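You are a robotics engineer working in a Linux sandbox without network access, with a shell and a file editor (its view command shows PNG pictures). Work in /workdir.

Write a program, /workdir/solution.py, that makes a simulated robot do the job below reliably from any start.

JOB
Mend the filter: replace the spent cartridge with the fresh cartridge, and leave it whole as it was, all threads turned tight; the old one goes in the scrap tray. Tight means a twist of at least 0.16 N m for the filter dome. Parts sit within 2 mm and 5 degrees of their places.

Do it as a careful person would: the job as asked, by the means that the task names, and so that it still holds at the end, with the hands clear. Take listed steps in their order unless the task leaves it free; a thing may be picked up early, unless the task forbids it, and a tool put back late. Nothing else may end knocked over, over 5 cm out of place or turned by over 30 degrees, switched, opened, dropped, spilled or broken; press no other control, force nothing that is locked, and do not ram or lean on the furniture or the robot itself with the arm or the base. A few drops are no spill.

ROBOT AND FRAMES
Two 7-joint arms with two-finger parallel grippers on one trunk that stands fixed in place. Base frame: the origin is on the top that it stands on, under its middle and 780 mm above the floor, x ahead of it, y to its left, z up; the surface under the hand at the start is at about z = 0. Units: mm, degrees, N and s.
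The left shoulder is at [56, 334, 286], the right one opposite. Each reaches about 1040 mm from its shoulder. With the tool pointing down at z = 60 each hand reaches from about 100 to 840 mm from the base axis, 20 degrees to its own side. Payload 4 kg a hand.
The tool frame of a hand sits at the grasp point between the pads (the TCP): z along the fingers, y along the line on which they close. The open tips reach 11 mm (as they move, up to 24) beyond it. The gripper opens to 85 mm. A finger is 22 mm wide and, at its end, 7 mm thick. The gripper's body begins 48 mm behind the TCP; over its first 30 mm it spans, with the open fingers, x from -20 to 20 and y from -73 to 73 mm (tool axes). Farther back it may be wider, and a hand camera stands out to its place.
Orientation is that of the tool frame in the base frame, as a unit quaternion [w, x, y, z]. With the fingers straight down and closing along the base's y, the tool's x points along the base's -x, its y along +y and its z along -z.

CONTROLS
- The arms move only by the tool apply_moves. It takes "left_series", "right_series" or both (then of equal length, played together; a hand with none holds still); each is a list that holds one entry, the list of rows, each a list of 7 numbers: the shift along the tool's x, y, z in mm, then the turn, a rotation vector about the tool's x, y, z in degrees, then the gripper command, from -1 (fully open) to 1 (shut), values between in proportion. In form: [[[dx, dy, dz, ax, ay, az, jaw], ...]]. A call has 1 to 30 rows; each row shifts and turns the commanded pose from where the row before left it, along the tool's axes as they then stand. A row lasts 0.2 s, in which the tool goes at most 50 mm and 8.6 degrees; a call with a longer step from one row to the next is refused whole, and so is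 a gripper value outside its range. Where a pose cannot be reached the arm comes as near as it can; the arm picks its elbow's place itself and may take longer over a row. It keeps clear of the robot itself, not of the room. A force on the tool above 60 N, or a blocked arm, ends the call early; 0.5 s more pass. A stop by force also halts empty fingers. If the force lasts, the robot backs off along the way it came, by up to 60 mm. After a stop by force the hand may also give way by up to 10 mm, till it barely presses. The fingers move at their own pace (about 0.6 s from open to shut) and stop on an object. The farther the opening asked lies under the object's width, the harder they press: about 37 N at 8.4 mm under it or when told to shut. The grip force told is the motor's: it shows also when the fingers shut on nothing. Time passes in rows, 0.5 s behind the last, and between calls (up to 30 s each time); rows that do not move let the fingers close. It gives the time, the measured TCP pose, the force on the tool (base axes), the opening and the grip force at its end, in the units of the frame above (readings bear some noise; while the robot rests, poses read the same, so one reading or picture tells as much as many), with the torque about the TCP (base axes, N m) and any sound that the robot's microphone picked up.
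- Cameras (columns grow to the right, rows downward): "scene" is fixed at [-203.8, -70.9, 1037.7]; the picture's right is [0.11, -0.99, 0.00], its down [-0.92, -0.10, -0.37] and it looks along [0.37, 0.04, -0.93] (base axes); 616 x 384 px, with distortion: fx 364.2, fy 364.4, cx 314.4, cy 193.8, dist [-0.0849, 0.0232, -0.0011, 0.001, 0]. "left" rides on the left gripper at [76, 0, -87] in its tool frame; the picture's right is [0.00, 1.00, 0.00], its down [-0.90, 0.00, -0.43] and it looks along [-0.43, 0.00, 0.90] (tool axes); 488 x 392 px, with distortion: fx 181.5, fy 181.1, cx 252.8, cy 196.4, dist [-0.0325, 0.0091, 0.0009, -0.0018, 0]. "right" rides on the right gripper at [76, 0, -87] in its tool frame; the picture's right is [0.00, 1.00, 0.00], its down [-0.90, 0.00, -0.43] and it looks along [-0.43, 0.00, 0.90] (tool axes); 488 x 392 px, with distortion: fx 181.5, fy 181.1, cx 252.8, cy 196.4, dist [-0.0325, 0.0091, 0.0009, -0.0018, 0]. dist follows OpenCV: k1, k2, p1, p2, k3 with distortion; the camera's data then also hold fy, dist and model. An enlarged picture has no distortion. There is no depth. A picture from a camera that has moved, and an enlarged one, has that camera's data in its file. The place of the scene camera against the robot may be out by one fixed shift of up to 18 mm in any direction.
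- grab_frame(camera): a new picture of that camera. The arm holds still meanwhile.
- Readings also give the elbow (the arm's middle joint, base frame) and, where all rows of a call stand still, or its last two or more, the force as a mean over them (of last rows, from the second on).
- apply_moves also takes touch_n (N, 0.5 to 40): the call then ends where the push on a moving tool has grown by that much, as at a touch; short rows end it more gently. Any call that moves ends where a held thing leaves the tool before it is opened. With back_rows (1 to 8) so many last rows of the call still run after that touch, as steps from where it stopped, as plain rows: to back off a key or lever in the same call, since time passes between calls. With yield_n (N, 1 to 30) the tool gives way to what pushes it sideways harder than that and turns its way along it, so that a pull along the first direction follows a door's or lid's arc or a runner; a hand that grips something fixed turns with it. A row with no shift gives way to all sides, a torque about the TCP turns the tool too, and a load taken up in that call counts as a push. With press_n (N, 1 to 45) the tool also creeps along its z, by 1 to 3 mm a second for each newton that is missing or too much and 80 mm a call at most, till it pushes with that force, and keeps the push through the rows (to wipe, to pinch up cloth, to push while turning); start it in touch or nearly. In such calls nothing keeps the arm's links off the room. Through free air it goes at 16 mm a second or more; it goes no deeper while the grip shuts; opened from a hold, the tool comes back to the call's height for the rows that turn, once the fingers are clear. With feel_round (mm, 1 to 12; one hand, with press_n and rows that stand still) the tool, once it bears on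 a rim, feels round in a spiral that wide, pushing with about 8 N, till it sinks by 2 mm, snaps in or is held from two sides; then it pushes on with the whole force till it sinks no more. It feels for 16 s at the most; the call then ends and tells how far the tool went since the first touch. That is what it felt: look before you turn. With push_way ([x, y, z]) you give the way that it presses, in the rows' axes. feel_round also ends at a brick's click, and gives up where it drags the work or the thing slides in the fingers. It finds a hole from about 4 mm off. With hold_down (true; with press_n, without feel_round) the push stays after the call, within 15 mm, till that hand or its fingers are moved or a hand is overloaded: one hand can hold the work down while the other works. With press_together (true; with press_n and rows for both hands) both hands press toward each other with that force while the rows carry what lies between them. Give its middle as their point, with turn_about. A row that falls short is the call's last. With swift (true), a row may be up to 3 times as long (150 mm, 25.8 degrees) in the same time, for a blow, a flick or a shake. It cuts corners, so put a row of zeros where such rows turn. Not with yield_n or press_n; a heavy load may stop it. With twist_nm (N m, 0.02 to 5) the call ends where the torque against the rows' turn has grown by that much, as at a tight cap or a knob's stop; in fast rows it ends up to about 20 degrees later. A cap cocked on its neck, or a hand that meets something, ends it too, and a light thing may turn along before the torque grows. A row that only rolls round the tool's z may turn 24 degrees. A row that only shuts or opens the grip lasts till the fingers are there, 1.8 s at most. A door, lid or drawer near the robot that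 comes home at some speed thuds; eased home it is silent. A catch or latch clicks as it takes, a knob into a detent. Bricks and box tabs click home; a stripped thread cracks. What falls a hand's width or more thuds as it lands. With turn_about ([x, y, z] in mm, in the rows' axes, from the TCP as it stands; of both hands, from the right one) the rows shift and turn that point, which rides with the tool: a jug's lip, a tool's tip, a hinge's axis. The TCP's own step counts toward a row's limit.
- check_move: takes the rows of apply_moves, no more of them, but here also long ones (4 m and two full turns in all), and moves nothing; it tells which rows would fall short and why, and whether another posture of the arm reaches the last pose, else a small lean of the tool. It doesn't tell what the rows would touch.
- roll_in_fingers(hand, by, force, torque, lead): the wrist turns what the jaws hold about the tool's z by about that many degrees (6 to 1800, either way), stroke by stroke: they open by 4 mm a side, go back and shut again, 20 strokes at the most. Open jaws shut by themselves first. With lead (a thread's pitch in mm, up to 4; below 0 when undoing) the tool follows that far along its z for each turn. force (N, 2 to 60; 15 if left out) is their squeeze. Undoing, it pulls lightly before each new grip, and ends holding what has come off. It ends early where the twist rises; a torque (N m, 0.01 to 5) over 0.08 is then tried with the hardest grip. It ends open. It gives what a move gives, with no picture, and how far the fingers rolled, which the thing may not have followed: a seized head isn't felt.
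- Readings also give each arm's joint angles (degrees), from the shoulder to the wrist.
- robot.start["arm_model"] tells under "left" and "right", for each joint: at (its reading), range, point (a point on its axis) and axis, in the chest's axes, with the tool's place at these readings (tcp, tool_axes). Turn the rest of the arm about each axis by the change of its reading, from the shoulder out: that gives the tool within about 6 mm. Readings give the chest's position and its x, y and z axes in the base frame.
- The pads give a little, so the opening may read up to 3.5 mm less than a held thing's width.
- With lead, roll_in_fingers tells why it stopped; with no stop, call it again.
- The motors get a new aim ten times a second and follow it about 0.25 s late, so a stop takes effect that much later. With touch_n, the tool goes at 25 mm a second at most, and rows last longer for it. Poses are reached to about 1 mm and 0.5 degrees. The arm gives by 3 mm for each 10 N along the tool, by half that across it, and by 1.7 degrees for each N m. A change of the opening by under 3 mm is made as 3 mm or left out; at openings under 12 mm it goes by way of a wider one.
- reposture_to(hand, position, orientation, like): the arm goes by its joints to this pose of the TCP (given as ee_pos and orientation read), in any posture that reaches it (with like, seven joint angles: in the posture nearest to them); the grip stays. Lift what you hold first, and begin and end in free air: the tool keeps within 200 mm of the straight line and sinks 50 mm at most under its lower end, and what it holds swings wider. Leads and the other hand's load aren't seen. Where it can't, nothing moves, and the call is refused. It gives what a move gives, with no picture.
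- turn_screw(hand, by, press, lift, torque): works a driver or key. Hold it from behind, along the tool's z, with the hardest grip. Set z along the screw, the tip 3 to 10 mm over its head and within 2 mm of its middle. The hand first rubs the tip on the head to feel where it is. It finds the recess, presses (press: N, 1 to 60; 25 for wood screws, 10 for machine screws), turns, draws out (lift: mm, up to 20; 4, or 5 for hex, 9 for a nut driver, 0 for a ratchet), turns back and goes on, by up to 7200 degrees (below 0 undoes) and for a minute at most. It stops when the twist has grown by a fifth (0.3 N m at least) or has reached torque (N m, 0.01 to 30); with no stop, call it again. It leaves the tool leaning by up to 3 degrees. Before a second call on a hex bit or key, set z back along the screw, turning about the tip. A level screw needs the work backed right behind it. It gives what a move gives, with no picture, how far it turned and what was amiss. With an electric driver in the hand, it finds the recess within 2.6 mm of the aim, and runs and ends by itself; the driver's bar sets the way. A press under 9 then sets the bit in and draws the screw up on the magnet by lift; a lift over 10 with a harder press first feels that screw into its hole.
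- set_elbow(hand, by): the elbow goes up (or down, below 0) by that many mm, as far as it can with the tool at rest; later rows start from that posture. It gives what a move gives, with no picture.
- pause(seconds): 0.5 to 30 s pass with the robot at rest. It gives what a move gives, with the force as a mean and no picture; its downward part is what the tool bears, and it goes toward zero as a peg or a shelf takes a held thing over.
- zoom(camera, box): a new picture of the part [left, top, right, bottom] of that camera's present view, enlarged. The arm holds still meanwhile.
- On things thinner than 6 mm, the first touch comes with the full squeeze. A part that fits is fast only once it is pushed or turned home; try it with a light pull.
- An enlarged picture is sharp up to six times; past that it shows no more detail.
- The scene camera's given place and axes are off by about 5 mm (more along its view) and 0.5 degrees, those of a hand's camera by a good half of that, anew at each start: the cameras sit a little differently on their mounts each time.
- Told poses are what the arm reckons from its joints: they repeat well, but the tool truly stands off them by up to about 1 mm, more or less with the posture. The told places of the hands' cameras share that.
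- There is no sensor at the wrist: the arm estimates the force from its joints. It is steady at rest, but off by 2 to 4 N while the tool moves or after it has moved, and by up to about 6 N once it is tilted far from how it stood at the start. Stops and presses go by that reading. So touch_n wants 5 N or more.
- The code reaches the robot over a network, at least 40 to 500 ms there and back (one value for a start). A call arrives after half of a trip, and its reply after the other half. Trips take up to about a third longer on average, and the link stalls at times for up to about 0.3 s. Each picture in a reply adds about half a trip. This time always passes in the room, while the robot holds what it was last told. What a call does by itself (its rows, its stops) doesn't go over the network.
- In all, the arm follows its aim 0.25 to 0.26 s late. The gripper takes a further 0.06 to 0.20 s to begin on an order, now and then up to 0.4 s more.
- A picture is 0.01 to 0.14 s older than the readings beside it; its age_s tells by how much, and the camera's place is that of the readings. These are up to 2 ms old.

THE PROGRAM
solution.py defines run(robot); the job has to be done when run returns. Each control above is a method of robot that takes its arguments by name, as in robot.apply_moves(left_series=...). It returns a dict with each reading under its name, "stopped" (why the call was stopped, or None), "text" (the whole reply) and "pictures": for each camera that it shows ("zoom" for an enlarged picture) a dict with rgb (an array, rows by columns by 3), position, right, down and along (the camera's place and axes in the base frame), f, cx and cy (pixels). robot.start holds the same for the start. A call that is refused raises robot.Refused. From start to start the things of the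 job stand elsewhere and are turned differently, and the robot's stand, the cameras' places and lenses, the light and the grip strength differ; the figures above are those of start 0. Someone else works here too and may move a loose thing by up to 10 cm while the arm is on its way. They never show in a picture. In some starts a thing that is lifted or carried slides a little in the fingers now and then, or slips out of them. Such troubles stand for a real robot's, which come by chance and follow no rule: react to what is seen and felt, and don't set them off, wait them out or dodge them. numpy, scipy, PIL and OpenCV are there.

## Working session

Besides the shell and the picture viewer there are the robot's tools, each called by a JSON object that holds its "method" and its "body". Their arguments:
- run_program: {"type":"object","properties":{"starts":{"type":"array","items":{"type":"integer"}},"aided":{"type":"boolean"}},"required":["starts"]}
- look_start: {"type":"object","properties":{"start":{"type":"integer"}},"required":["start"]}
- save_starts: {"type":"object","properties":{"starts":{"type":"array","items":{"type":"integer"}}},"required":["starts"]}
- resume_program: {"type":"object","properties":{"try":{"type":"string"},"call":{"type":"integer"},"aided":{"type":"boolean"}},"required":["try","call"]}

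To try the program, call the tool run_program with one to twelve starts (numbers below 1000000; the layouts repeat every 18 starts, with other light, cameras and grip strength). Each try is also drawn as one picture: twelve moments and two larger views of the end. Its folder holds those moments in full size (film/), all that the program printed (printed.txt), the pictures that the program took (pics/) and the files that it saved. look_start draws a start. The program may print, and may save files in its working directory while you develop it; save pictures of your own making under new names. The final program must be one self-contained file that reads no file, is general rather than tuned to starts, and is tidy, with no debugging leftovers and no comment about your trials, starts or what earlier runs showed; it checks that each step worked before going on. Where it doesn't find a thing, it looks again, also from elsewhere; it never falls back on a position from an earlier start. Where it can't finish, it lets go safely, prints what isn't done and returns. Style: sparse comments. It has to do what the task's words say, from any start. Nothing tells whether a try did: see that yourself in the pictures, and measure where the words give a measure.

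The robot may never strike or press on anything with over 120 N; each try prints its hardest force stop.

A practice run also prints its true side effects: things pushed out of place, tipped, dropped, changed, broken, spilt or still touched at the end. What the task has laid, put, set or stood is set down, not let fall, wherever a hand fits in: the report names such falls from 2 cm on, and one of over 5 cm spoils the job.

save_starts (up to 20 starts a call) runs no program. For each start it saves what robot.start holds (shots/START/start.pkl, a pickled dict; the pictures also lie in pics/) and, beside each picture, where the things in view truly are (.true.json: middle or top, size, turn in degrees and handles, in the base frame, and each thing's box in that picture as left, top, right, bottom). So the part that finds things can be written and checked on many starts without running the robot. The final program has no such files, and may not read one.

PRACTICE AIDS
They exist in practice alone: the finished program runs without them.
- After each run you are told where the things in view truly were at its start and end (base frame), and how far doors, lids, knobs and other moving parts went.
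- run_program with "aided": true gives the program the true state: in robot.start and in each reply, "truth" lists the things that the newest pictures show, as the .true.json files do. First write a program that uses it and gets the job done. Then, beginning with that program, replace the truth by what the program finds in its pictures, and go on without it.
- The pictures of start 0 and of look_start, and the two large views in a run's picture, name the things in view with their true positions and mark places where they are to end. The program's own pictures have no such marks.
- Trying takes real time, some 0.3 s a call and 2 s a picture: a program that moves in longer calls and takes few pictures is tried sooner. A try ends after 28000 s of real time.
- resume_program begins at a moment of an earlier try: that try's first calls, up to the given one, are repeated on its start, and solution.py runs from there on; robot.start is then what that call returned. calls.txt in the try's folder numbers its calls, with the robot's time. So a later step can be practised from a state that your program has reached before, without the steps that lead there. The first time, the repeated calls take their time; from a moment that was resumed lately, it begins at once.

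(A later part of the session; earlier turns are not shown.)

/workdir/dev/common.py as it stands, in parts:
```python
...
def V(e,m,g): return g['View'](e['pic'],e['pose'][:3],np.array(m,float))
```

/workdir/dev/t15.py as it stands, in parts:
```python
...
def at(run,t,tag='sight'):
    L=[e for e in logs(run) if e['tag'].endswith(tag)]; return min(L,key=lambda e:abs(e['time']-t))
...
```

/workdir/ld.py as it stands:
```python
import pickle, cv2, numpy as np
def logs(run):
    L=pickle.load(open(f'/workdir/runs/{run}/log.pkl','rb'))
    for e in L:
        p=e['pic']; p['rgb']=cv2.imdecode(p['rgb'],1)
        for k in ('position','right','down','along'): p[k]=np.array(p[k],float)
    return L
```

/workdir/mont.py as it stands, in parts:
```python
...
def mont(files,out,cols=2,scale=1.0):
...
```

```bash
cd /workdir && cat > dev/lg.sh <<'EOF'
#!/bin/sh
# lg.sh rundir from to
grep -v "check_base\|try_travel\|> let_go\|> recover\|> take_stock\|> plan" runs/$1/log.txt | sed -E 's/\.0([],])/\1/g; s/ +/ /g; s/ foot_z.*//' | cut -c1-190 | sed -n "${2:-1},${3:-60}p"
EOF
chmod +x dev/lg.sh; ls -d runs/026*; dev/lg.sh 026_start13 20 60
```

```text
runs/026_start12
runs/026_start13
runs/026_start14
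runs/026_start16
runs/026_start17
runs/026_start5
runs/026_start6
runs/026_start7
 163 - twist 90 1.50 = (90.00, -0.06, None) z 107.9 h 119 F 5.3 T -0.02
 185 - twist 90 1.50 = (90.00, 0.04, None) z 108.4 h 29 F 0.4 T -0.09
 190 - twist 90 1.50 = (90.00, 0.07, None) z 109.0 h 119 F 0.6 T -0.15
 207 - twist 90 1.50 = (90.00, -0.01, None) z 108.9 h 30 F 2.7 T 0.02
 213 - twist 90 1.50 = (90.00, -0.03, None) z 108.9 h 120 F 0.4 T -0.01
 216 > take dome aside
 216 < plan = (aside, [117, -4.9, 109, 0, 0, 9.5], load(slant 0 foot [ 0. 0. 83.])) 
 226 - sight dome [117, -4.9, 26] [0, 0, 1] True = (0.15, [117.9, -5.3, 26], [0, 0, 1]) TRUE mid [117, -5, 85] tilt 0
 236 - feel [117.9, -5.3, 109, 0, 0, 9.5] 10 5 = False [117.9, -5.4, 109.1, 0.2, -0, 9.5] F [0.7, 0, -1.5]
 244 < take = aside 
 244 > put aside
 244 stopped: stopped in row 5 (right hand): the held thing left the tool; the commanded pose is now the measured one
 246 PRINT Setback: the dome slipped out of the fingers
 253 - sight brass [116.5, -6.8, 77] [0, 0, 1] = (-0.42, [122.2, -3, 77], [0, 0, 1]) TRUE mid [117, -5, 89] tilt 0
 255 - sight spent [116.5, -6.8, 22] [0, 0, 1] = (-0.25, [123.4, -12.8, 22], [0, 0, 1]) 
 256 - sight spent [116.5, -6.8, 22] [0, 0, 1] = (-0.25, [123.4, -12.8, 22], [0, 0, 1]) 
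 256 > search dome
 288 - sight dome [37.1, -5, 18] [0, 0, 1] = (-0.04, [12.2, -67.1, 28], [-0, 1, -0.03]) TRUE mid [117, -7, 85] tilt 0
 290 - sight dome [4.9, 25.1, 18] [0, 0, 1] = (-0.28, [-14.9, 23.8, 0], [0, 0, 1]) TRUE mid [117, -7, 85] tilt 0
 292 - sight dome [-33.8, 18.7, 0] [0, 0, 1] = (-0.26, [-19.9, 23, 18], [0, 0, 1]) TRUE mid [117, -7, 85] tilt 0
 310 - sight dome [17.5, -66.2, 46] [0, 1, -0.03] = (0.00, [3.3, -67, 28], [0.01, 1, -0.03]) TRUE mid [117, -7, 85] tilt 0
 312 - sight dome [0.9, -59.6, 28] [0.26, 0.97, -0.03] = (-0.07, [14.5, -66.7, 28], [-0.09, 1, -0.03]) TRUE mid [117, -7, 85] tilt 0
 314 - sight dome [-111, 115, 28] [0.26, -0.97, -0.03] = (-0.03, [-94.1, 0.6, 28], [-0.15, 0.99, -0.03]) TRUE mid [117, -7, 85] tilt 0
 321 - sight dome [112.9, -1.7, 18] [0, 0, 1] = (0.11, [113.8, -4.1, 18], [0, 0, 1]) TRUE mid [117, -7, 85] tilt 0
 324 - sight dome [121.7, -12.5, 18] [0, 0, 1] = (0.12, [113.7, -4, 18], [0, 0, 1]) TRUE mid [117, -7, 85] tilt 0
 340 - sight dome [39.6, -26.9, 28] [-0.97, 0.26, -0.03] = (-0.12, [41.8, -26.9, 28], [-0.96, 0.27, -0.03]) TRUE mid [117, -7, 85] tilt 0
 342 - sight dome [23.5, 62.8, 28] [-0.26, -0.97, -0.03] = (-0.04, [31.1, 60.8, 28], [-0.34, -0.94, -0.03]) TRUE mid [117, -7, 85] tilt 0
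 344 - sight dome [150.5, 18.9, 28] [-1, 0, -0.03] = (0.07, [114, -4.1, 18], [0, 0, 1]) TRUE mid [117, -7, 85] tilt 0
 344 > search brass
 352 - sight brass [101, -171.5, 18] [0, 0, 1] = (-0.42, [94.1, -179.7, 0], [0, 0, 1]) TRUE mid [117, -5, 89] tilt 0
 356 - sight brass [101.2, -160.6, 37.6] [0.4, -0.69, -0.6] = (-0.43, [94, -179.7, 0], [0, 0, 1]) TRUE mid [117, -5, 89] tilt 0
 359 - sight brass [114.1, -151.1, 37.6] [0.56, 0.56, -0.6] = (-0.18, [112.4, -144.7, 37.6], [0.41, -0.69, -0.6]) TRUE mid [117, -5, 89] tilt 0
 361 - sight brass [93.3, -217.5, 19.6] [0, 0.8, -0.6] = (-0.48, [93.3, -217.5, 19.6], [0, 0.8, -0.6]) TRUE mid [117, -5, 89] tilt 0
 370 - sight brass [111, -153.2, 37.6] [0.56, 0.56, -0.6] = (-0.26, [112.8, -153.5, 37.6], [0.55, 0.58, -0.6]) TRUE mid [117, -5, 89] tilt 0
 372 - sight brass [99.3, -169.7, 19.6] [-0.69, -0.4, -0.6] = (-0.38, [103, -171.7, 37.6], [-0.8, 0, -0.6]) TRUE mid [117, -5, 89] tilt 0
 374 - sight brass [100.5, -148.8, 37.6] [0, 0.8, -0.6] = (-0.42, [86.2, -150.9, 19.6], [-0.13, 0.79, -0.6]) TRUE mid [117, -5, 89] tilt 0
 382 - sight brass [110.5, -152.7, 18] [0, 0, 1] = (-0.35, [112, -150.1, 21], [0.49, -0.09, 0.87]) TRUE mid [117, -5, 89] tilt 0
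 384 - sight brass [119.4, -159, 0] [0, 0, 1] = (-0.36, [112, -149.7, 21], [0.49, -0.1, 0.87]) TRUE mid [117, -5, 89] tilt 0
 389 - sight brass [111.2, -163.5, 19.6] [0.69, 0.4, -0.6] = (-0.23, [110, -163.2, 19.6], [0.62, 0.51, -0.6]) TRUE mid [117, -5, 89] tilt 0
 392 - sight brass [102.8, -156.8, 37.6] [0.21, 0.77, -0.6] = (-0.29, [104.1, -157.3, 37.6], [0.58, 0.55, -0.6]) TRUE mid [117, -5, 89] tilt 0
 394 - sight brass [67.5, -168.6, 19.6] [0.69, 0.4, -0.6] = (-0.31, [71, -150.1, 37.6], [0.79, 0.12, -0.6]) TRUE mid [117, -5, 89] tilt 0
```

```bash
cd /workdir && ls runs/026_start16 runs/026_start16/film | head -40; dev/lg.sh 026_start12 24 62
```

```text
runs/026_start16:
calls.txt
film
film.png
log.pkl
log.txt
pics
printed.txt
solution.py

runs/026_start16/film:
00_0s.png
01_118s.png
02_472s.png
03_893s.png
04_1406s.png
05_2165s.png
06_3345s.png
07_4149s.png
08_5151s.png
09_6378s.png
10_8756s.png
11_9892s.png
 234 - twist 90 1.50 = (90.00, -0.02, None) z 109.1 h 110 F 2.5 T -0.04
 239 > take dome aside
 239 < plan = (aside, [116.7, -5, 109, 0, 0, 9.5], load(slant 0 foot [ 0. 0. 83.])) 
 249 - sight dome [116.7, -5, 26] [0, 0, 1] True = (0.16, [118.2, -4.9, 26], [0, 0, 1]) TRUE mid [117, -5, 85] tilt 0
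 262 - feel [118.2, -4.9, 109, 0, 0, 9.5] 10 5 = False [117.7, -5.7, 109, -0.1, 0.2, 9.9] F [-2.2, 0.1, 0]
 276 < take = aside 
 276 > put aside
 287 - look_in_hand = None load(slant 0 foot [-0. 0. 82.2]) foot [186.6, 113.8, 44.8] TRUE mid [186, 114, 103] tilt 0
 287 > lower [186.7, 114.8, 0] 13.76 aside
 297 - feel [186.7, 114.8, 104.2, 0, 0, 13.8] 8 5 = False [186, 114.4, 104.1, -0.1, 0, 13.8] F [-2.6, -0.5, -0.7]
 308 - feel [186.7, 114.8, 72.2, 0, 0, 13.8] 6 2.50 = True [187, 114.5, 82.7, -0.1, 0, 13.8] F [-1.2, 0.3, 1.5]
 309 - look_in_hand = None load(slant -0 foot [-0. -0. 82.1]) foot [187, 114.3, 0.6] TRUE mid [187, 115, 59] tilt 0
 315 - sight dome [187, 114.4, 0.5] [0, 0, 1] = (0.19, [186.2, 114.8, 0], [0, 0, 1]) TRUE mid [187, 115, 59] tilt 0
 315 > take brass aside
 315 < plan = (aside, [116.7, -5.2, 111, 0, 0, 19.5], load(slant 0 foot [ 0. 0. 34.])) 
 323 - sight brass [116.7, -5.2, 77] [0, 0, 1] True = (0.25, [116.3, -5.4, 77], [0, 0, 1]) TRUE mid [117, -5, 89] tilt 0
 328 - feel [116.3, -5.4, 111, 0, 0, 19.5] 10 5 = False [116.7, -5, 111.2, -0.1, 0.2, 19.5] F [-2.6, -0.2, 0.9]
 341 < take = aside 
 341 > put aside
 346 heard ['heard: thud']
 348 DROPPED brass [178.9, -31.8, 100.1]
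 348 PRINT Setback: the brass screen slipped out of the fingers (on purpose)
 357 - sight spent [116.5, -5.2, 22] [0, 0, 1] = (0.29, [116.4, -5.4, 22], [0, 0, 1]) TRUE mid [117, -5, 53] tilt 0
 359 - sight brass [116.5, -5.2, 77] [0, 0, 1] = (-0.43, [123.1, -3.8, 77], [0, 0, 1]) TRUE mid [217, -57, 12] tilt 0
 359 > search brass
 365 - sight brass [215.8, -59.5, 0] [0, 0, 1] = (0.12, [216.1, -58.1, 0], [0, 0, 1]) TRUE mid [217, -57, 12] tilt 0
 370 - sight brass [215.8, -56.9, 24] [0, 0, -1] = (0.08, [216.1, -58.1, 0], [0, 0, 1]) TRUE mid [217, -57, 12] tilt 0
 372 - sight brass [102.9, -146.9, 37.6] [0, 0.8, -0.6] = (-0.41, [110, -137.2, 21], [0.33, -0.37, 0.87]) TRUE mid [217, -57, 12] tilt 0
 375 - sight brass [113.5, -151.3, 37.6] [0.56, 0.56, -0.6] = (-0.22, [112.8, -145.4, 37.6], [0.34, -0.72, -0.6]) TRUE mid [217, -57, 12] tilt 0
 375 > take spent tray
 375 < plan = (tray, [116.4, -5.4, 78, 0, 0, 19.6], load(slant 0 foot [ 0. 0. 56.])) 
 384 - sight spent [116.4, -5.4, 22] [0, 0, 1] True = (0.30, [116.4, -5.4, 22], [0, 0, 1]) TRUE mid [117, -5, 53] tilt 0
 390 - feel [116.4, -5.4, 78, 0, 0, 19.6] 10 5 = False [116.1, -5.6, 77.9, 0.2, -0, 19.8] F [-1.5, -0.4, 0.2]
 402 < take = tray 
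 402 > put tray
 411 - look_in_hand = None load(slant -0 foot [-0. -0. 56.7]) foot [82.7, 182.4, 42.9] TRUE mid [83, 183, 74] tilt 0
 411 > lower [82.8, 182.4, 4] 47.03 tray
 416 - feel [82.8, 182.4, 82.7, 0, 0, 47] 8 5 = False [83.1, 182, 82.7, 0.2, 0.1, 47.2] F [-1, -0.8, -1.2]
 421 - feel [82.8, 182.4, 50.7, 0, 0, 47] 6 2.50 = True [82.7, 182.7, 60.2, 0.3, 0, 47.3] F [-2.3, -1.1, 0.5]
```

View /workdir/start0/pics/000_scene.png

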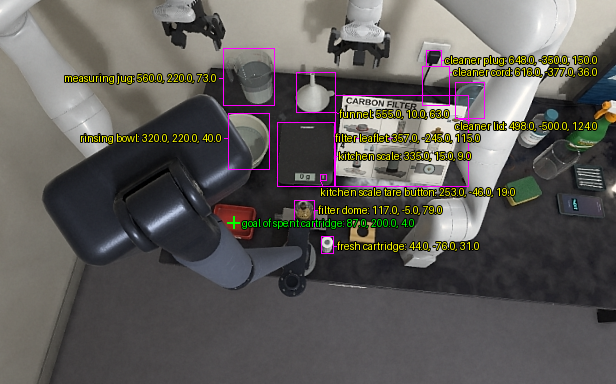

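```bash
cd /workdir && dev/lg.sh 026_start12 76 110; echo ------; dev/lg.sh 026_start16 22 70
```

```text
 485 > take brass seat
 485 < plan = (seat, [216.1, -58.1, 34, 0, 0, -80.1], load(slant 0 foot [ 0. 0. 34.])) 
 492 - sight brass [216.1, -58.1, 0] [0, 0, 1] False = (0.16, [216, -57.2, 0], [0, 0, 1]) TRUE mid [217, -57, 12] tilt 0
 498 - feel [216, -57.2, 34, 0, 0, -80.1] 10 5 = True [216.3, -57.7, 41.6, 0.1, 0.1, -80] F [-1.8, -2, 0.1]
 498 PRINT Setback: the fingers missed the brass screen
 510 - sight fresh [116.8, -4.9, 22] [0, 0, 1] = (0.31, [116.9, -5.4, 22], [0, 0, 1]) TRUE mid [117, -5, 53] tilt 0
 512 - sight brass [116.8, -4.9, 77] [0, 0, 1] = (-0.60, [116.8, -4.9, 77], [0, 0, 1]) TRUE mid [217, -57, 12] tilt 0
 512 > search brass
 519 - sight brass [215.9, -56.2, 18] [0, 0, 1] = (0.12, [216.2, -58.2, 0], [0, 0, 1]) TRUE mid [217, -57, 12] tilt 0
 524 - sight brass [216.3, -59, 24] [0, 0, -1] = (0.09, [216.2, -58.2, 0], [0, 0, 1]) TRUE mid [217, -57, 12] tilt 0
 524 > take brass seat
 524 < plan = (seat, [216.2, -58.2, 34, 0, 0, -80.1], load(slant 0 foot [ 0. 0. 34.])) 
 533 - sight brass [216.2, -58.2, 0] [0, 0, 1] False = (0.16, [215.9, -57.1, 0], [0, 0, 1]) TRUE mid [217, -57, 12] tilt 0
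 544 - feel [215.9, -57.1, 34, 0, 0, -80.1] 10 5 = True [216.3, -57, 41.7, 0, 0, -79.9] F [-1, 0, 1]
 544 PRINT Setback: the fingers missed the brass screen
 556 - sight fresh [116.7, -5.1, 22] [0, 0, 1] = (0.27, [116.8, -5.5, 22], [0, 0, 1]) TRUE mid [117, -5, 53] tilt 0
 558 - sight brass [116.7, -5.1, 77] [0, 0, 1] = (-0.60, [116.7, -5.1, 77], [0, 0, 1]) TRUE mid [217, -57, 12] tilt 0
 558 > search brass
 565 - sight brass [216.1, -56.1, 18] [0, 0, 1] = (0.12, [216.4, -57.9, 0], [0, 0, 1]) TRUE mid [217, -57, 12] tilt 0
 570 - sight brass [216.5, -56.3, 24] [0, 0, -1] = (0.09, [216.4, -57.9, 0], [0, 0, 1]) TRUE mid [217, -57, 12] tilt 0
 570 > take brass seat
 570 < plan = (seat, [216.4, -57.9, 34, 0, 0, -80.2], load(slant 0 foot [ 0. 0. 34.])) 
 579 - sight brass [216.4, -57.9, 0] [0, 0, 1] False = (0.15, [215.9, -57.3, 0], [0, 0, 1]) TRUE mid [217, -57, 12] tilt 0
 590 - feel [215.9, -57.3, 34, 0, 0, -80.2] 10 5 = True [216.1, -56.7, 41.7, 0.1, -0.1, -80.1] F [-2.4, -1.8, 1.6]
 590 PRINT Setback: the fingers missed the brass screen
 602 - sight fresh [116.7, -5, 22] [0, 0, 1] = (0.30, [116.8, -5.5, 22], [0, 0, 1]) TRUE mid [117, -5, 53] tilt 0
 604 - sight brass [116.7, -5, 77] [0, 0, 1] = (-0.60, [116.7, -5, 77], [0, 0, 1]) TRUE mid [217, -57, 12] tilt 0
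 604 > search brass
 611 - sight brass [216.2, -59.1, 0] [0, 0, 1] = (0.12, [216, -58.3, 0], [0, 0, 1]) TRUE mid [217, -57, 12] tilt 0
 616 - sight brass [216.2, -56.5, 24] [0, 0, -1] = (0.09, [216.1, -58.3, 0], [0, 0, 1]) TRUE mid [217, -57, 12] tilt 0
 616 > take brass seat
 616 < plan = (seat, [216, -58.3, 34, 0, 0, -80.1], load(slant 0 foot [ 0. 0. 34.])) 
 625 - sight brass [216, -58.3, 0] [0, 0, 1] False = (0.16, [216, -56.9, 0], [0, 0, 1]) TRUE mid [217, -57, 12] tilt 0
 636 - feel [216, -56.9, 34, 0, 0, -80.1] 10 5 = True [217, -57, 41.4, 0, 0.2, -80] F [-0.4, -1.3, 0.6]
 636 PRINT Setback: the fingers missed the brass screen
------
 209 - twist 90 1.50 = (90.00, 0.11, None) z 108.9 h 110 F 2.3 T 0.03
 231 - twist 90 1.50 = (90.00, -0.12, None) z 108.8 h 19 F 2.5 T 0.0
 238 - twist 90 1.50 = (90.00, 0.05, None) z 108.9 h 109 F -1.3 T 0.14
 242 > take dome aside
 242 < plan = (aside, [117.2, -4.7, 109, 0, 0, 19.5], load(slant 0 foot [ 0. 0. 83.])) 
 252 - sight dome [117.2, -4.7, 26] [0, 0, 1] True = (0.14, [118.7, -4.5, 26], [0, 0, 1]) TRUE mid [117, -5, 85] tilt 0
 259 - feel [118.7, -4.5, 109, 0, 0, 19.5] 10 5 = False [119, -4.1, 108.8, -0.1, 0.1, 19.5] F [-1.2, -0.2, 0.4]
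 272 < take = aside 
 272 > put aside
 280 heard ['heard: thud']
 282 DROPPED dome [169, 99.7, 118.4]
 282 PRINT Setback: the dome slipped out of the fingers (on purpose)
 291 - sight brass [117.4, -5.3, 77] [0, 0, 1] = (0.21, [117, -5.2, 77], [0, 0, 1]) TRUE mid [117, -5, 89] tilt 0
 292 - sight dome [117.4, -5.3, 26] [0, 0, 1] = (-0.16, [111.3, -6.2, 26], [0, 0, 1]) TRUE mid [177, 143, 26] tilt 92
 292 > search dome
 313 - sight dome [143.1, 93.8, 28] [0.5, 0.87, -0.03] = (-0.00, [145.4, 92.2, 28], [0.49, 0.87, -0.03]) TRUE mid [177, 143, 26] tilt 92
 315 - sight dome [189.5, 160.3, 28] [-0.5, -0.87, -0.03] = (-0.08, [186.1, 166.6, 28], [-0.36, -0.93, -0.03]) TRUE mid [177, 143, 26] tilt 92
 318 - sight dome [170, 170.1, 46] [-0.26, -0.97, -0.03] = (-0.08, [186, 164.3, 28], [-0.4, -0.91, -0.03]) TRUE mid [177, 143, 26] tilt 92
 342 - sight dome [164.6, 108.4, 0] [0, 0, 1] = (-0.27, [159.8, 105.2, 0], [0, 0, 1]) TRUE mid [177, 143, 26] tilt 92
 362 - sight dome [146.3, 92, 28] [0.5, 0.87, -0.03] = (0.19, [151.7, 88.9, 28], [0.44, 0.9, -0.03]) TRUE mid [177, 143, 26] tilt 92
 365 - sight dome [190.2, 163.6, 28] [-0.5, -0.87, -0.03] = (-0.11, [190.5, 162.3, 28], [-0.5, -0.87, -0.03]) TRUE mid [177, 143, 26] tilt 92
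 367 - sight dome [170.6, 81.1, 28] [0.26, 0.97, -0.03] = (0.18, [151.7, 88.8, 28], [0.43, 0.9, -0.03]) TRUE mid [177, 143, 26] tilt 92
 367 > take brass aside
 367 < plan = (aside, [117, -5.2, 111, 0, 0, -10.5], load(slant 0 foot [ 0. 0. 34.])) 
 376 - sight brass [117, -5.2, 77] [0, 0, 1] True = (0.25, [117, -5.1, 77], [0, 0, 1]) TRUE mid [117, -5, 89] tilt 0
 382 - feel [117, -5.1, 111, 0, 0, -10.5] 10 5 = False [117.1, -4.2, 111.2, 0.2, 0.1, -10.7] F [-1.3, -0.5, -0.5]
 391 < take = aside 
 391 > put aside
 399 - look_in_hand = None load(slant 0 foot [ 0. -0. 35.7]) foot [187.2, -24.8, 42.5] TRUE mid [187, -25, 56] tilt 0
 399 > lower [187.2, -24.9, 0] -3.01 aside
 404 - feel [187.2, -24.9, 57.7, 0, 0, -3] 8 5 = False [187.3, -24.3, 58.1, -0.1, -0.2, -3.2] F [-0.9, -0.1, -1.1]
 415 - feel [187.2, -24.9, 25.7, 0, 0, -3] 6 2.50 = True [186.8, -25.6, 33.9, -0.1, 0.2, -3] F [-1, 0.3, 0.7]
 416 - look_in_hand = None load(slant 0 foot [ 0. -0. 35.2]) foot [186.9, -25.6, -1.3] TRUE mid [187, -25, 12] tilt 0
 421 - sight brass [186.9, -25.6, -1.4] [0, 0, 1] = (0.27, [186.8, -25.5, 0], [0, 0, 1]) TRUE mid [187, -25, 12] tilt 0
 421 > take spent tray
 421 < plan = (tray, [117.2, -4.9, 78, 0, 0, -10.5], load(slant 0 foot [ 0. 0. 56.])) 
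 429 - sight spent [117.2, -4.9, 22] [0, 0, 1] True = (0.30, [117.3, -5.1, 22], [0, 0, 1]) TRUE mid [117, -5, 53] tilt 0
 439 - feel [117.3, -5.1, 78, 0, 0, -10.5] 10 5 = False [117.6, -5.5, 77.8, -0, 0.1, -10.3] F [-1.6, 0.5, 0.1]
 452 < take = tray 
 452 > put tray
 462 - look_in_hand = None load(slant 0 foot [ 0. 0. 57.]) foot [94.8, 184.7, 43.4] TRUE mid [94, 184, 76] tilt 1
 462 > lower [93.9, 184.9, 4] 35.82 tray
 472 - feel [93.9, 184.9, 83, 0, 0, 35.8] 8 5 = False [93.6, 183.9, 82.3, 0.4, -0.2, 35.7] F [-2, 0.3, 0.2]
 480 - feel [93.9, 184.9, 51, 0, 0, 35.8] 6 2.50 = True [94.1, 185.8, 59.6, 0.1, 0.1, 35.7] F [-1.4, -0.3, 0.7]
 481 - look_in_hand = None load(slant 0 foot [ 0. -0. 56.9]) foot [93.6, 185.3, 2.7] TRUE mid [93, 185, 35] tilt 1
 486 - sight spent [93.6, 185.3, 2.7] [0, -0, 1] = (0.26, [92.7, 185.1, 4], [0, 0, 1]) TRUE mid [93, 185, 35] tilt 0
 486 > take fresh seat
 486 < plan = (aside, [174, -126, 22.9, 0, -60, 123.2], load(slant -120 foot [40.7 -0. -7.8])) 
 502 - sight fresh [166.6, -114.6, 62] [0, 0, -1] False = (0.11, [166.7, -114.2, 62], [0, 0, -1]) TRUE mid [167, -115, 31] tilt 0
```

```bash
cd /workdir && dev/lg.sh 026_start16 1 14;  dev/lg.sh 026_start16 70 125
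```

```text
 0 > find_base
 9 - swing (450, 470, 380) (-20, 14, 0, 74, 0, 92) = None j [-19, 13, 0, 76, 0, 89, 19] [450, 469.4, 380.1, 0, 0.2, 0.1]
 22 - swing (150, 0, 380) (70, 5, 0, 88, 0, 87) = None j [66, 4, -9, 89, 0, 87, -75] [150.2, -0.3, 380.4, 0.1, -0.1, 0.3]
 34 > calibrate
 57 mount right [2.4, -2, 2.8, -0, -0.1, -0.1] 0.92 [117.1, -5.2, 0] -90.2
 67 > search fresh
 75 - sight fresh [167.1, -113.1, 0] [0, 0, 1] = (0.19, [166.6, -114.6, 62], [0, 0, -1]) TRUE mid [167, -115, 31] tilt 0
 75 > unscrew
 80 > feel_top
 87 - feel [117.2, -5.1, 154, 0, 0, 0.1] 7 2 = True [116.9, -4.9, 162.1, 0.1, -0.1, 0.1] F [0.1, -0.5, 0.9]
 88 < feel_top = 162.10 
 97 - feel [117.2, -5.1, 103, 0, 0, -70.6] 10 5 = False [116.9, -5, 103.3, 0.1, -0.1, -70.6] F [-0.5, 0.2, -0.7]
 105 - twist 10.00 4.00 = (10.00, 0.14, None) z 103.2 h -61 F 9.9 T -0.14
 111 - twist 30.00 4.00 = (30.00, -0.09, None) z 103.5 h -31 F 8.6 T 0.03
 502 - sight fresh [166.6, -114.6, 62] [0, 0, -1] False = (0.11, [166.7, -114.2, 62], [0, 0, -1]) TRUE mid [167, -115, 31] tilt 0
 518 - feel [174.1, -125.6, 22.9, 0, -60, 123.2] 10 5 = False [173.7, -125.7, 23.2, -0.6, -60.2, 124.1] F [-1.5, 1.4, -0.9]
 523 < take = aside 
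 523 > put aside
 534 - look_in_hand = None load(slant -120 foot [39.9 0. -7.3]) foot [212.1, -98.8, 60.3] TRUE mid [228, -125, 60] tilt 90
 534 > lower [227.5, -124.8, 0] 120.65 aside
 544 - feel [231.2, -131, 51.6, 0, 30, 120.6] 8 5 = False [231.5, -131.8, 51.8, -0.1, 29.8, 120.7] F [-1.3, -0.7, 0.6]
 554 - feel [231.2, -131, 19.6, 0, 30, 120.6] 6 2.50 = True [232, -131.8, 29, -0.1, 30.4, 120.7] F [-1, -0.5, 1.4]
 555 - look_in_hand = None load(slant -120 foot [39.9 0. -7.3]) foot [212.4, -98.9, 15.1] TRUE mid [228, -124, 16] tilt 90
 560 - sight fresh [212.4, -98.9, 15.1] [0.51, -0.86, 0.01] = (0.40, [212.7, -98.1, 16], [0.5, -0.87, 0]) TRUE mid [228, -125, 16] tilt 90
 560 > take fresh seat
 560 < plan = (aside, [241.5, -148.1, 26.7, 0, -45, 119.9], load(slant -45 foot [33.2 -0. 48.4])) 
 568 - sight fresh [212.7, -98.1, 16] [0.5, -0.87, 0] False = (0.23, [243.6, -151.6, 16], [-0.5, 0.86, 0]) TRUE mid [228, -125, 16] tilt 90
 568 < plan = (aside, [216.4, -104.8, 28.3, 0, -30, -59.8], load(slant -60 foot [40.7 0. 37.7])) 
 588 - sight fresh [243.6, -151.6, 16] [-0.5, 0.86, 0] False = (0.49, [212.3, -97.9, 16], [0.5, -0.87, 0]) TRUE mid [228, -125, 16] tilt 90
 588 < plan = (aside, [241.2, -147.9, 26.7, 0, -45, 120], load(slant -45 foot [33.2 -0. 48.4])) 
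 605 - sight fresh [212.3, -97.9, 16] [0.5, -0.87, 0] False = (0.26, [243.2, -151.8, 16], [-0.5, 0.86, 0]) TRUE mid [228, -125, 16] tilt 90
 605 PRINT Setback: the fresh cartridge is not where it was seen
 618 - sight fresh [117.3, -5.1, 22] [0, 0, 1] = (-0.22, [118.7, 0.6, 22], [0, 0, 1]) TRUE mid [228, -125, 16] tilt 90
 618 > search fresh
 627 - sight fresh [134.9, -4.2, 38] [0, 0, 1] = (0.05, [132.3, -4.6, 100], [0, 0, -1]) TRUE mid [228, -125, 16] tilt 90
 630 - sight fresh [232.7, -125.7, 0] [0, 0, 1] = (0.35, [242.9, -151.8, 16], [-0.5, 0.87, 0]) TRUE mid [228, -125, 16] tilt 90
 633 - sight fresh [215.9, -96.5, 0] [0, 0, 1] = (-0.21, [201.6, -80.2, 16], [0.5, -0.87, 0]) TRUE mid [228, -125, 16] tilt 90
 633 > take fresh seat
 633 < plan = (aside, [214.2, -101.7, 26.7, 0, -45, -60.1], load(slant -45 foot [33.2 0. 48.4])) 
 643 - sight fresh [242.9, -151.8, 16] [-0.5, 0.87, -0] False = (0.28, [243.3, -151.9, 16], [-0.5, 0.87, 0]) TRUE mid [228, -125, 16] tilt 90
 656 - feel [214.4, -101.9, 26.7, 0, -45, -60] 10 5 = False [214.8, -102.1, 26.8, -0.1, -44.9, -60.1] F [-2.6, -0.5, 1.5]
 661 < take = aside 
 661 > put aside
 671 - look_in_hand = None load(slant -45 foot [31.6 -0.1 50.8]) foot [125.5, -104, 43.5] TRUE mid [127, -105, 75] tilt 0
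 671 > lower [127.3, -105.1, 0] -37.30 aside
 676 - feel [138, -113.4, 80.3, 0, 45, -37.3] 8 5 = False [137.6, -113.4, 80.7, -0.1, 44.8, -37.5] F [-0.5, 1.1, -0.3]
 681 - feel [138, -113.4, 48.3, 0, 45, -37.3] 6 2.50 = True [137.5, -113.1, 57.7, -0.1, 44.8, -37.5] F [-0.7, 1.4, -0.3]
 683 - look_in_hand = None load(slant -45 foot [31.4 -0.1 50.6]) foot [126.9, -104.8, -0.3] TRUE mid [129, -106, 31] tilt 0
 688 - sight fresh [127, -105, -0.3] [-0, 0, 1] = (0.08, [127.1, -105, 62], [0, 0, -1]) TRUE mid [129, -106, 31] tilt 0
 688 > take fresh seat
 688 < plan = (aside, [136.3, -115, 22.9, 0, -60, 132.7], load(slant -120 foot [40.7 0. -7.8])) 
 705 - sight fresh [127.1, -105, 62] [0, -0, -1] False = (0.15, [128.2, -105.3, 62], [0, 0, -1]) TRUE mid [129, -106, 31] tilt 0
 715 - feel [137.4, -115.3, 22.9, 0, -60, 132.7] 10 5 = True [151.9, -130.1, 37.9, 0.7, -60.1, 132] F [1.3, 0, 2]
 715 PRINT Setback: the fingers missed the fresh cartridge
 731 - sight fresh [117.5, -4.9, 22] [0, 0, 1] = (-0.27, [116.7, 1.5, 22], [0, 0, 1]) TRUE mid [129, -106, 31] tilt 0
 731 > search fresh
 740 - sight fresh [130.5, -104.1, 0] [0, 0, 1] = (0.26, [128.9, -106.2, 0], [0, 0, 1]) TRUE mid [129, -106, 31] tilt 0
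 742 - sight fresh [134.3, -2.4, 38] [0, 0, 1] = (0.05, [132.1, -5, 100], [0, 0, -1]) TRUE mid [129, -106, 31] tilt 0
 742 > take fresh seat
 750 - swing (450, -470, 380) (-20, 14, 0, 74, 0, 92) = None j [-21, 13, -1, 77, 0, 88, 19] [450, -470.7, 379.7, 0.1, -0.2, -0.1]
 757 - swing (150, 0, 380) (70, 5, 0, 88, 0, 87) = None j [65, 4, -10, 88, 0, 87, -75] [149.8, -0.4, 380, 0.1, 0.1, 0]
 757 > calibrate
 781 mount left [-0, -1.4, -3.4, -0.1, -0.1, -0.1] 0.91 [116.9, -5, 0] -89.9
 781 < plan = (seat, [128.9, -106.2, 56, 0, 0, -70.6], load(slant 0 foot [ 0. 0. 56.])) 
 792 - sight fresh [128.9, -106.2, 0] [0, 0, 1] False = (0.26, [127.8, -106.6, 0], [0, 0, 1]) TRUE mid [129, -106, 31] tilt 0
 799 - feel [127.8, -106.6, 56, 0, 0, -70.6] 10 5 = False [127.7, -107.4, 56.5, 0.2, -0.3, -70.7] F [1.1, -1.3, 1.9]
 810 < take = seat 
 810 > put seat
 818 - look_in_hand = None load(slant -0 foot [ 0. -0. 58.]) foot [117.8, -5.2, 51.8] TRUE mid [118, -5, 84] tilt 1
 818 > lower [116.9, -4.3, 22] -9.81 seat
```

```bash
cd /workdir && for s in 5 6 7 12 13 14 17; do echo == $s; grep -A7 "> search fresh" runs/026_start$s/log.txt | grep sight | head -5 | sed -E 's/\.0([],])/\1/g; s/ +/ /g; s/ foot_z.*//' | cut -c1-170; done
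```

```text
== 5
 75 - sight fresh [176.8, -172, 0] [0, 0, 1] = (0.29, [175.7, -174.2, 0], [0, 0, 1]) TRUE mid [176, -174, 31] tilt 0
== 6
 67 - sight fresh [181.2, 147.6, -0] [0, 0, 1] = (0.36, [181.9, 147.6, 0], [0, 0, 1]) TRUE mid [181, 148, 31] tilt 0
== 7
 68 - sight fresh [167.8, -106.3, 0] [0, 0, 1] = (0.35, [167.1, -107.1, 0], [0, 0, 1]) TRUE mid [168, -108, 31] tilt 0
 435 - sight fresh [132.3, -55, 18] [0, 0, 1] = (0.20, [132.5, -54.2, 18], [0, 0, 1]) TRUE mid [133, -55, 49] tilt 0
 437 - sight fresh [246.7, 29.3, 0] [0, 0, 1] = (-0.31, [245.4, 29.3, 0], [0, 0, 1]) TRUE mid [133, -55, 49] tilt 0
 439 - sight fresh [128.3, -2.4, 0] [0, 0, 1] = (0.04, [133, -1.5, 100], [0, 0, -1]) TRUE mid [133, -55, 49] tilt 0
== 12
 75 - sight fresh [176.6, -116.3, 0] [0, 0, 1] = (0.38, [175.6, -117, 0], [0, 0, 1]) TRUE mid [177, -117, 31] tilt 0
== 13
 68 - sight fresh [172.2, -172.6, 0] [0, 0, 1] = (0.19, [171, -172.5, 62], [0, 0, -1]) TRUE mid [172, -173, 31] tilt 0
== 14
 87 - sight fresh [198.2, -119.6, 18] [0, 0, 1] = (0.38, [197, -128, 0], [0, 0, 1]) TRUE mid [197, -129, 31] tilt 0
== 17
 69 - sight fresh [187.6, -30.2, 18] [0, 0, 1] = (0.36, [186.6, -32.5, 0], [0, 0, 1]) TRUE mid [187, -33, 31] tilt 0
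 449 - sight fresh [132.6, -10.6, 38] [0, 0, 1] = (0.22, [132, -10.7, 38], [0, 0, 1]) TRUE mid [132, -11, 69] tilt 0
 452 - sight fresh [249.8, -9.3, 0] [0, 0, 1] = (-0.32, [248.4, -10.7, 0], [0, 0, 1]) TRUE mid [132, -11, 69] tilt 0
```

```bash
cd /workdir && cat dev/t15.py dev/t18.py dev/common.py mont.py | head -80; grep -l "slipped out of the fingers$" runs/*/log.txt runs/*/printed.txt 2>/dev/null; grep -h "left the tool" runs/*/log.txt | head
```

```text
from common import *
exec(source()); G=globals()
def at(run,t,tag='sight'):
    L=[e for e in logs(run) if e['tag'].endswith(tag)]; return min(L,key=lambda e:abs(e['time']-t))
if __name__=='__main__':
    ims=[]
    for run,t,tag in (('025_start6',349,'sight'),('025_start6',750,'sight'),('025_start6',389,'sight'),('025_start16',297,'overview'),('025_start12',353,'sight'),('025_start17',446,'sight')):
        e=at(run,t,tag); v=V(e,e['mount'],G); ims.append(cv2.resize(v.rgb[:,:,::-1].astype(np.uint8),(488,392)))
    cv2.imwrite('/tmp/m.png',np.vstack([np.hstack(ims[:3]),np.hstack(ims[3:])]))
from t15 import *
import time
class R: start=pickle.load(open('/workdir/shots/0/start.pkl','rb'))
NAME={'dome':'filter dome'}
def again(run,t,name,any_way=True,tag='sight'):
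    e=at(run,t,tag); v=V(e,e['mount'],G)
    j=Job(R); j.base.centre=np.array([117.,-5,0]); j.arm=j.arms[0]; j.arm.look=lambda *a:v
    part=[p for p in j.parts if p.name.startswith(name)][0]; tr=e['truth'][NAME.get(part.name,part.name)]
    t0=time.time(); s,f,a=j.sight(part,e['args'][0]-UP*part.height/2,UP,any_way=any_way)
    print(run,t,name,f'{s:.2f}',(f+a*part.height/2).round(),f'tilt {tilt(a):.0f} bearing {bearing(a):.0f}','true',tr['centre'],tr['tilt'],f'{time.time()-t0:.1f}s')
    return v,part,f,a
if __name__=='__main__':
    for t in (343,346,349,352,389,701,750): again('025_start6',t,'spent')
    for t in (346,349,353): again('025_start12',t,'brass')
    for t in (424,540): again('025_start17',t,'fresh')
    again('020_start0',405,'fresh'); again('020_start0',408,'fresh'); again('024_start32',530,'dome')
    for r in ('025_start7','025_start14'):
        for e in logs(r):
            if 'search' in e['tag'] and e['tag'].endswith('sight') and e['time']>300: again(r,e['time'],'fresh' if r[-1]=='7' else 'brass')
import sys, glob, pickle, cv2, numpy as np
sys.path.insert(0,'/workdir')
from ld import logs
from mont import mont
def source(*names):
    return ''.join(open(f).read() for f in sorted(glob.glob('/workdir/src/?_*.py')) if not names or f.split('/')[-1][0] in names)
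RUNS=[r.split('/')[-2] for r in sorted(glob.glob('/workdir/runs/01[456]_*/log.pkl'))]
def draw(v,pts,s=2,col=(0,255,0),im=None):
    if im is None: im=cv2.resize(v.rgb[:,:,::-1].astype(np.uint8),None,fx=s,fy=s,interpolation=cv2.INTER_CUBIC)
    for u in (v.project(np.array(pts))+.5)*s-.5:
        cv2.circle(im,(int(u[0]*16),int(u[1]*16)),14,col,-1,cv2.LINE_AA,4)
    return im
np.set_printoptions(linewidth=200,suppress=True)
def V(e,m,g): return g['View'](e['pic'],e['pose'][:3],np.array(m,float))
import sys, cv2, numpy as np
def mont(files,out,cols=2,scale=1.0):
    ims=[cv2.imread(f) if isinstance(f,str) else f for f in files]
    h=max(i.shape[0] for i in ims); w=max(i.shape[1] for i in ims)
    rows=(len(ims)+cols-1)//cols
    M=np.zeros((rows*h,cols*w,3),np.uint8)
    for k,i in enumerate(ims):
        M[k//cols*h:k//cols*h+i.shape[0],k%cols*w:k%cols*w+i.shape[1]]=i
    if scale!=1: M=cv2.resize(M,None,fx=scale,fy=scale,interpolation=cv2.INTER_AREA if scale<1 else cv2.INTER_CUBIC)
    cv2.imwrite(out,M)
if __name__=='__main__':
    mont(sys.argv[3:],sys.argv[1],int(sys.argv[2]))
runs/024_start32/log.txt
runs/026_start13/log.txt
runs/024_start32/printed.txt
runs/026_start13/printed.txt
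TROUBLE Slipped('stopped in row 1 (right hand): the held thing left the tool; the commanded pose is now the measured one')
330 r end: p[192.5, -18.3, 135.1, -0.1, 0.0, -180.1] F[0.3, -0.3, 1.2] Tz-0.12 gap 0.0 g 24.7 j[48, 20, -22, 120, 12, 41, -79] stopped in row 1 (right hand): the held thing left the tool; the commanded pose is now the measured one 
stopped in row 1 (right hand): the held thing left the tool; the commanded pose is now the measured one
  509   stopped: stopped in row 5 (right hand): the held thing left the tool; the commanded pose is now the measured one
  244   stopped: stopped in row 5 (right hand): the held thing left the tool; the commanded pose is now the measured one
```

```bash
cd /workdir && grep -l "left the tool" runs/*/log.txt; grep -B6 -A14 "left the tool" runs/024_start32/log.txt | sed -E 's/\.0([],])/\1/g; s/ +/ /g; s/ foot_z.*//' | cut -c1-170
cd dev; cat > t19.py <<'EOF'
from t15 import *
ims=[]
for run,t in (('026_start16',75),('026_start13',68),('026_start16',502),('026_start16',560),('026_start16',568),('026_start16',588),('026_start16',688),('026_start16',740),('026_start7',68)):
    e=at(run,t); v=V(e,e['mount'],G); ims.append(cv2.resize(v.rgb[:,:,::-1].astype(np.uint8),(400,320)))
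mont(ims,'/tmp/m.png',3)
EOF
python t19.py
```

```text
runs/016_start32/log.txt
runs/024_start32/log.txt
runs/026_start13/log.txt
 485 < plan = (seat, [176.6, 94.9, 83, 0, 0, 14.3], load(slant 0 foot [ 0. 0. 83.])) 
 490 - try_travel [176.6, 94.9, 173, 0, 0, 14.3] = True j [45, 33, -44, 98, 27, 59, -85]
 491 - sight dome [176.6, 94.9, -0] [0, 0, 1] False = (0.54, [176.6, 95, 0], [0, 0, 1]) TRUE mid [177, 95, 59] tilt 0
 498 - feel [176.6, 95, 83, 0, 0, 14.3] 10 5 = False [176.5, 95.6, 83.1, 0.2, 0.1, 14.3] F [-0.1, -0.2, 1.8]
 509 < take = seat 
 509 > put seat
 509 stopped: stopped in row 5 (right hand): the held thing left the tool; the commanded pose is now the measured one
 511 PRINT Setback: the dome slipped out of the fingers
 511 > recover
 511 > let_go
 514 > take_stock
 516 - try_travel [117.1, -4.6, 195, 0, 0, 14.2] = True j [39, 18, -51, 115, 17, 54, -85]
 517 - check_base = (0.07, 0.01) 0.96 [117, -4.6, 0] -89.9 TRUE yaw -90.0
 520 - sight brass [117, -4.6, 77] [0, 0, 1] = (0.84, [117.7, -4.4, 77], [0, 0, 1]) TRUE mid [118, -5, 89] tilt 0
 522 - sight dome [117, -4.6, 26] [0, 0, 1] = (0.23, [111.3, -5.6, 26], [0, 0, 1]) TRUE mid [179, 96, 59] tilt 0
 522 > search dome
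 525 - try_travel [130, 0, 300, 0, 0, 0] = True j [33, 9, -51, 101, 7, 72, -86]
 530 - sight dome [180.5, 96.2, 0] [0, 0, 1] = (0.73, [178.9, 95.9, 0], [0, 0, 1]) TRUE mid [179, 96, 59] tilt 0
 532 - sight dome [-117.5, -194.3, 0] [0, 0, 1] = (0.17, [-122.6, -194.7, 0], [0, 0, 1]) TRUE mid [179, 96, 59] tilt 0
 534 - sight dome [-106.7, 188.6, 18] [0, 0, 1] = (0.15, [-110.7, 191.7, 18], [0, 0, 1]) TRUE mid [179, 96, 59] tilt 0
 534 > take dome seat
```

View /tmp/m.png

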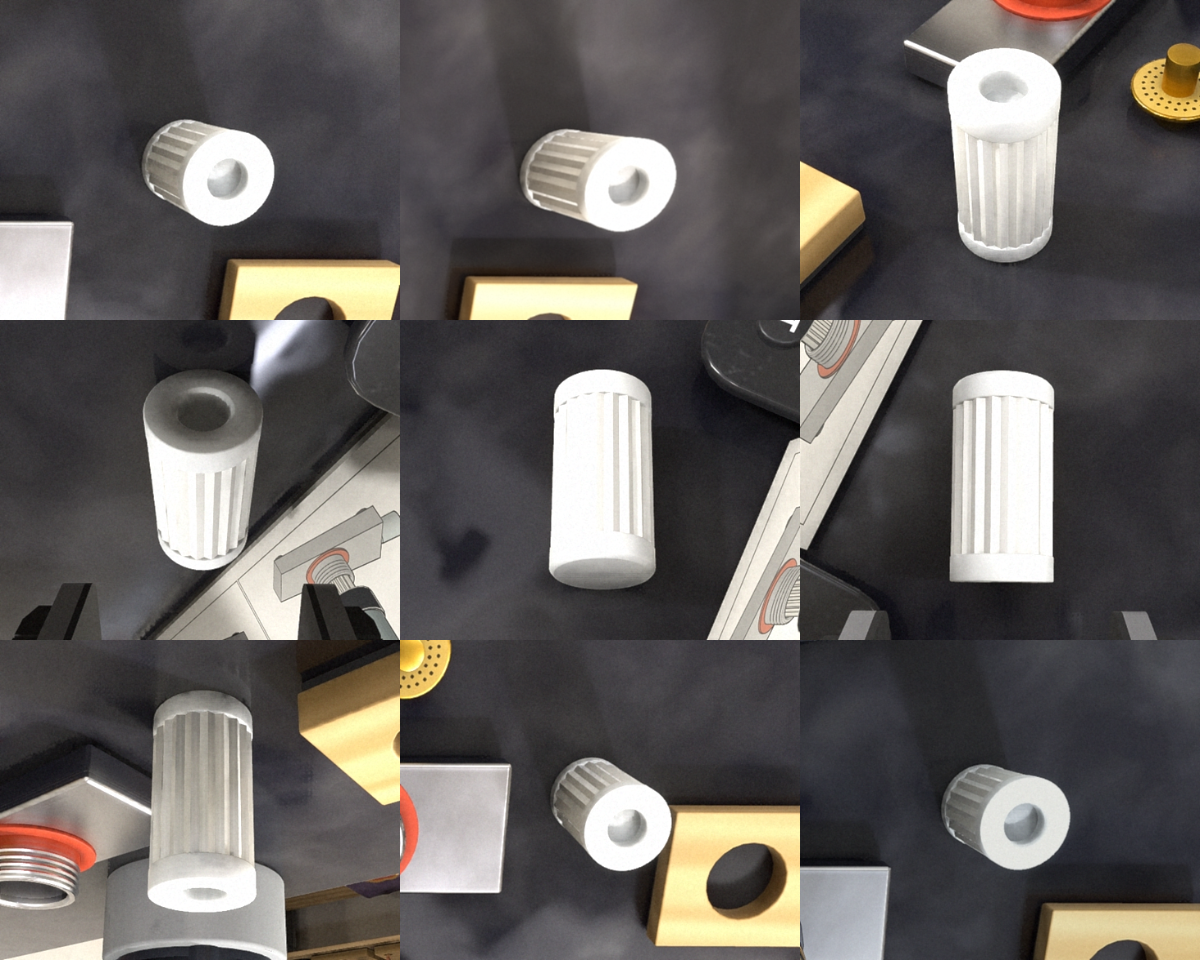

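```bash
cd /workdir && grep -B10 -A2 "left the tool" runs/016_start32/log.txt | cut -c1-200 | head -16; echo -----; dev/lg.sh 026_start16 140 200 | grep -v "sight.* = (-" | head -50
```

```text
reach [ 197. -129.   56.    0.    0.  180.] True
252 l hover: p[196.5, -128.5, 115.2, 0.2, 0.1, 180.3] F[0.0, -0.7, -0.1] Tz0.02 gap 55.2 g 0.1 j[51, 40, -35, 94, 27, 53, -97]  
   now [ 197. -129.   31.]
266 l gripped: p[197.3, -129.0, 56.1, -0.1, -0.1, 179.9] F[-0.5, 0.1, 0.7] Tz0.04 gap 29.6 g 30.5 j[53, 45, -31, 98, 31, 45, -99]  
    fresh held fresh cartridge [ -1.1  -0.2 -24.8] 0
    fresh held fresh cartridge [ -0.6  -0.4 -24.9] 0
288 l touch: p[117.4, -4.8, 78.1, -0.0, -0.1, 179.9] F[1.1, 1.0, 0.4] Tz0.07 gap 29.6 g 30.8 j[56, 30, -32, 123, 30, 33, -110] stopped in row 10 (left hand): the force on the tool changed by as much a
300 l elbow: p[449.1, 470.1, 399.6, 0.2, 0.3, 180.3] F[0.2, -1.1, 0.2] Tz-0.11 gap 52.4 g 0.1 j[-16, 13, 5, 73, -1, 92, 20]  
305 r elbow: p[149.1, -0.2, 380.7, 0.1, 0.2, -179.7] F[-1.0, 0.2, 1.0] Tz-0.08 gap 52.0 g 0.0 j[47, 5, -30, 88, 2, 87, -77]  
327 r gripped: p[194.7, -19.9, 35.5, -0.1, 0.0, -180.1] F[0.2, 0.1, 1.5] Tz0.06 gap 12.7 g 30.6 j[55, 34, -14, 126, 21, 22, -87]  
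TROUBLE Slipped('stopped in row 1 (right hand): the held thing left the tool; the commanded pose is now the measured one')
330 r end: p[192.5, -18.3, 135.1, -0.1, 0.0, -180.1] F[0.3, -0.3, 1.2] Tz-0.12 gap 0.0 g 24.7 j[48, 20, -22, 120, 12, 41, -79] stopped in row 1 (right hand): the held thing left the tool; the commande
time_s: 329.8
left_ee_pos: [449.2, 470.1, 399.5]
--
right_contact_force: [0.3, -0.3, 1.2]
-----
 874 > take dome seat
 887 - swing (450, 470, 380) (-20, 14, 0, 74, 0, 92) = None j [-19, 13, 0, 77, 0, 88, 20] [450.2, 470.6, 379.6, 0, -0.2, -0.2]
 894 - swing (150, 0, 380) (70, 5, 0, 88, 0, 87) = None j [63, 4, -11, 88, 1, 86, -75] [150, 0, 380, 0.1, -0.3, -0.1]
 894 check_move: right hand would fall short: row 7, 8 (row 7: joint 6 at its end (1 is at the shoulder); short by 22.0 mm and 49.0 degrees; another posture of the arm reaches the last pose)
 894 < plan = (aside, [185.8, 159.5, 33.2, 0, 30, 64.2], load(slant 62 foot [-65.3 0. 43.7])) 
 899 - sight dome [151.7, 88.9, 28] [0.44, 0.9, -0.03] False = (0.17, [152.5, 89.2, 28], [0.42, 0.9, -0.03]) TRUE mid [177, 143, 26] tilt 92
 908 - feel [185.9, 160.2, 33.2, 0, 30, 64.8] 10 5 = True [189.6, 169.4, 50.1, -0.1, 29.2, 65.4] F [-0.9, 0.5, 2.6]
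 908 PRINT Setback: the fingers missed the dome
 910 OUT OF REACH ['right hand out of reach, approached as far as the arm can: row 10 (row 10: joint 6 at its end (1 is at the shoulder); short by 12.0 mm and 1.0 degrees)']
 913 check_move: right hand would fall short: row 1 (row 1: joint 6 at its end (1 is at the shoulder); short by 38.0 mm and 1.0 degrees; another posture of the arm reaches the last pose)
 913 check_move: right hand would fall short: row 1 (row 1: joint 6 at its end (1 is at the shoulder); short by 38.0 mm and 1.0 degrees; another posture of the arm reaches the last pose)
 920 - sight brass [117.3, -5.3, 77] [0, 0, 1] = (0.23, [117, -4.2, 77], [0, 0, 1]) TRUE mid [117, -4, 89] tilt 0
 922 > search dome
 957 - sight dome [140, 95.9, 28] [0.5, 0.87, -0.03] = (0.08, [145, 91.9, 28], [0.47, 0.88, -0.03]) TRUE mid [172, 144, 25] tilt 92
 1018 - sight dome [138.3, 94.8, 28] [0.5, 0.87, -0.03] = (0.04, [144.3, 92.1, 28], [0.46, 0.89, -0.03]) TRUE mid [172, 144, 25] tilt 92
 1023 > take dome seat
 1023 check_move: right hand would fall short: row 6, 7 (row 6: joint 6 at its end (1 is at the shoulder); short by 9.0 mm and 24.0 degrees; another posture of the arm reaches the last pose)
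 1023 check_move: right hand would fall short: row 4, 5 (row 4: joint 6 at its end (1 is at the shoulder); short by 9.0 mm and 17.0 degrees; another posture of the arm reaches the last pose)
 1036 - swing (450, -470, 380) (-20, 14, 0, 74, 0, 92) = None j [-18, 13, 2, 77, 0, 89, 20] [449.8, -470.5, 380, 0.2, -0.1, 0.1]
 1043 - swing (150, 0, 380) (70, 5, 0, 88, 0, 87) = None j [64, 4, -10, 88, 0, 86, -75] [150, 0.1, 379.7, -0.1, -0, -0.1]
 1043 < plan = (aside, [183.1, 164.2, 29.9, 0, -60, -117.8], load(slant -32 foot [39.2 0. 71.8])) 
 1056 PRINT Setback: the dome is not where it was seen
 1072 - sight brass [117, -4.1, 77] [0, 0, 1] = (0.20, [116.7, -4.5, 77], [0, 0, 1]) TRUE mid [117, -4, 89] tilt 0
 1074 > search dome
 1109 - sight dome [138.5, 96.1, 28] [0.5, 0.87, -0.03] = (0.03, [143.4, 93.7, 28], [0.46, 0.89, -0.03]) TRUE mid [172, 144, 25] tilt 92
 1175 - sight dome [141.4, 94.2, 28] [0.5, 0.87, -0.03] = (0.02, [145.5, 92.1, 28], [0.46, 0.89, -0.03]) TRUE mid [172, 144, 25] tilt 92
 1177 - sight dome [66.5, 143.1, 46] [0.97, -0.26, -0.03] = (0.01, [72.8, 159.9, 46], [0.9, -0.43, -0.03]) TRUE mid [172, 144, 25] tilt 92
 1208 > take dome seat
 1208 < plan = (aside, [145.3, 125.5, 49.8, 0, -45, -205.3], load(slant -47 foot [54.1 0. 59.5])) 
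 1219 PRINT Setback: the dome is not where it was seen
 1234 - sight brass [117.2, -4.7, 77] [0, 0, 1] = (0.22, [116.7, -4.8, 77], [0, 0, 1]) TRUE mid [117, -4, 89] tilt 0
 1235 > search dome
 1266 - sight dome [138.5, 95.7, 28] [0.5, 0.87, -0.03] = (0.05, [144.4, 92.9, 28], [0.46, 0.89, -0.03]) TRUE mid [172, 144, 25] tilt 92
```

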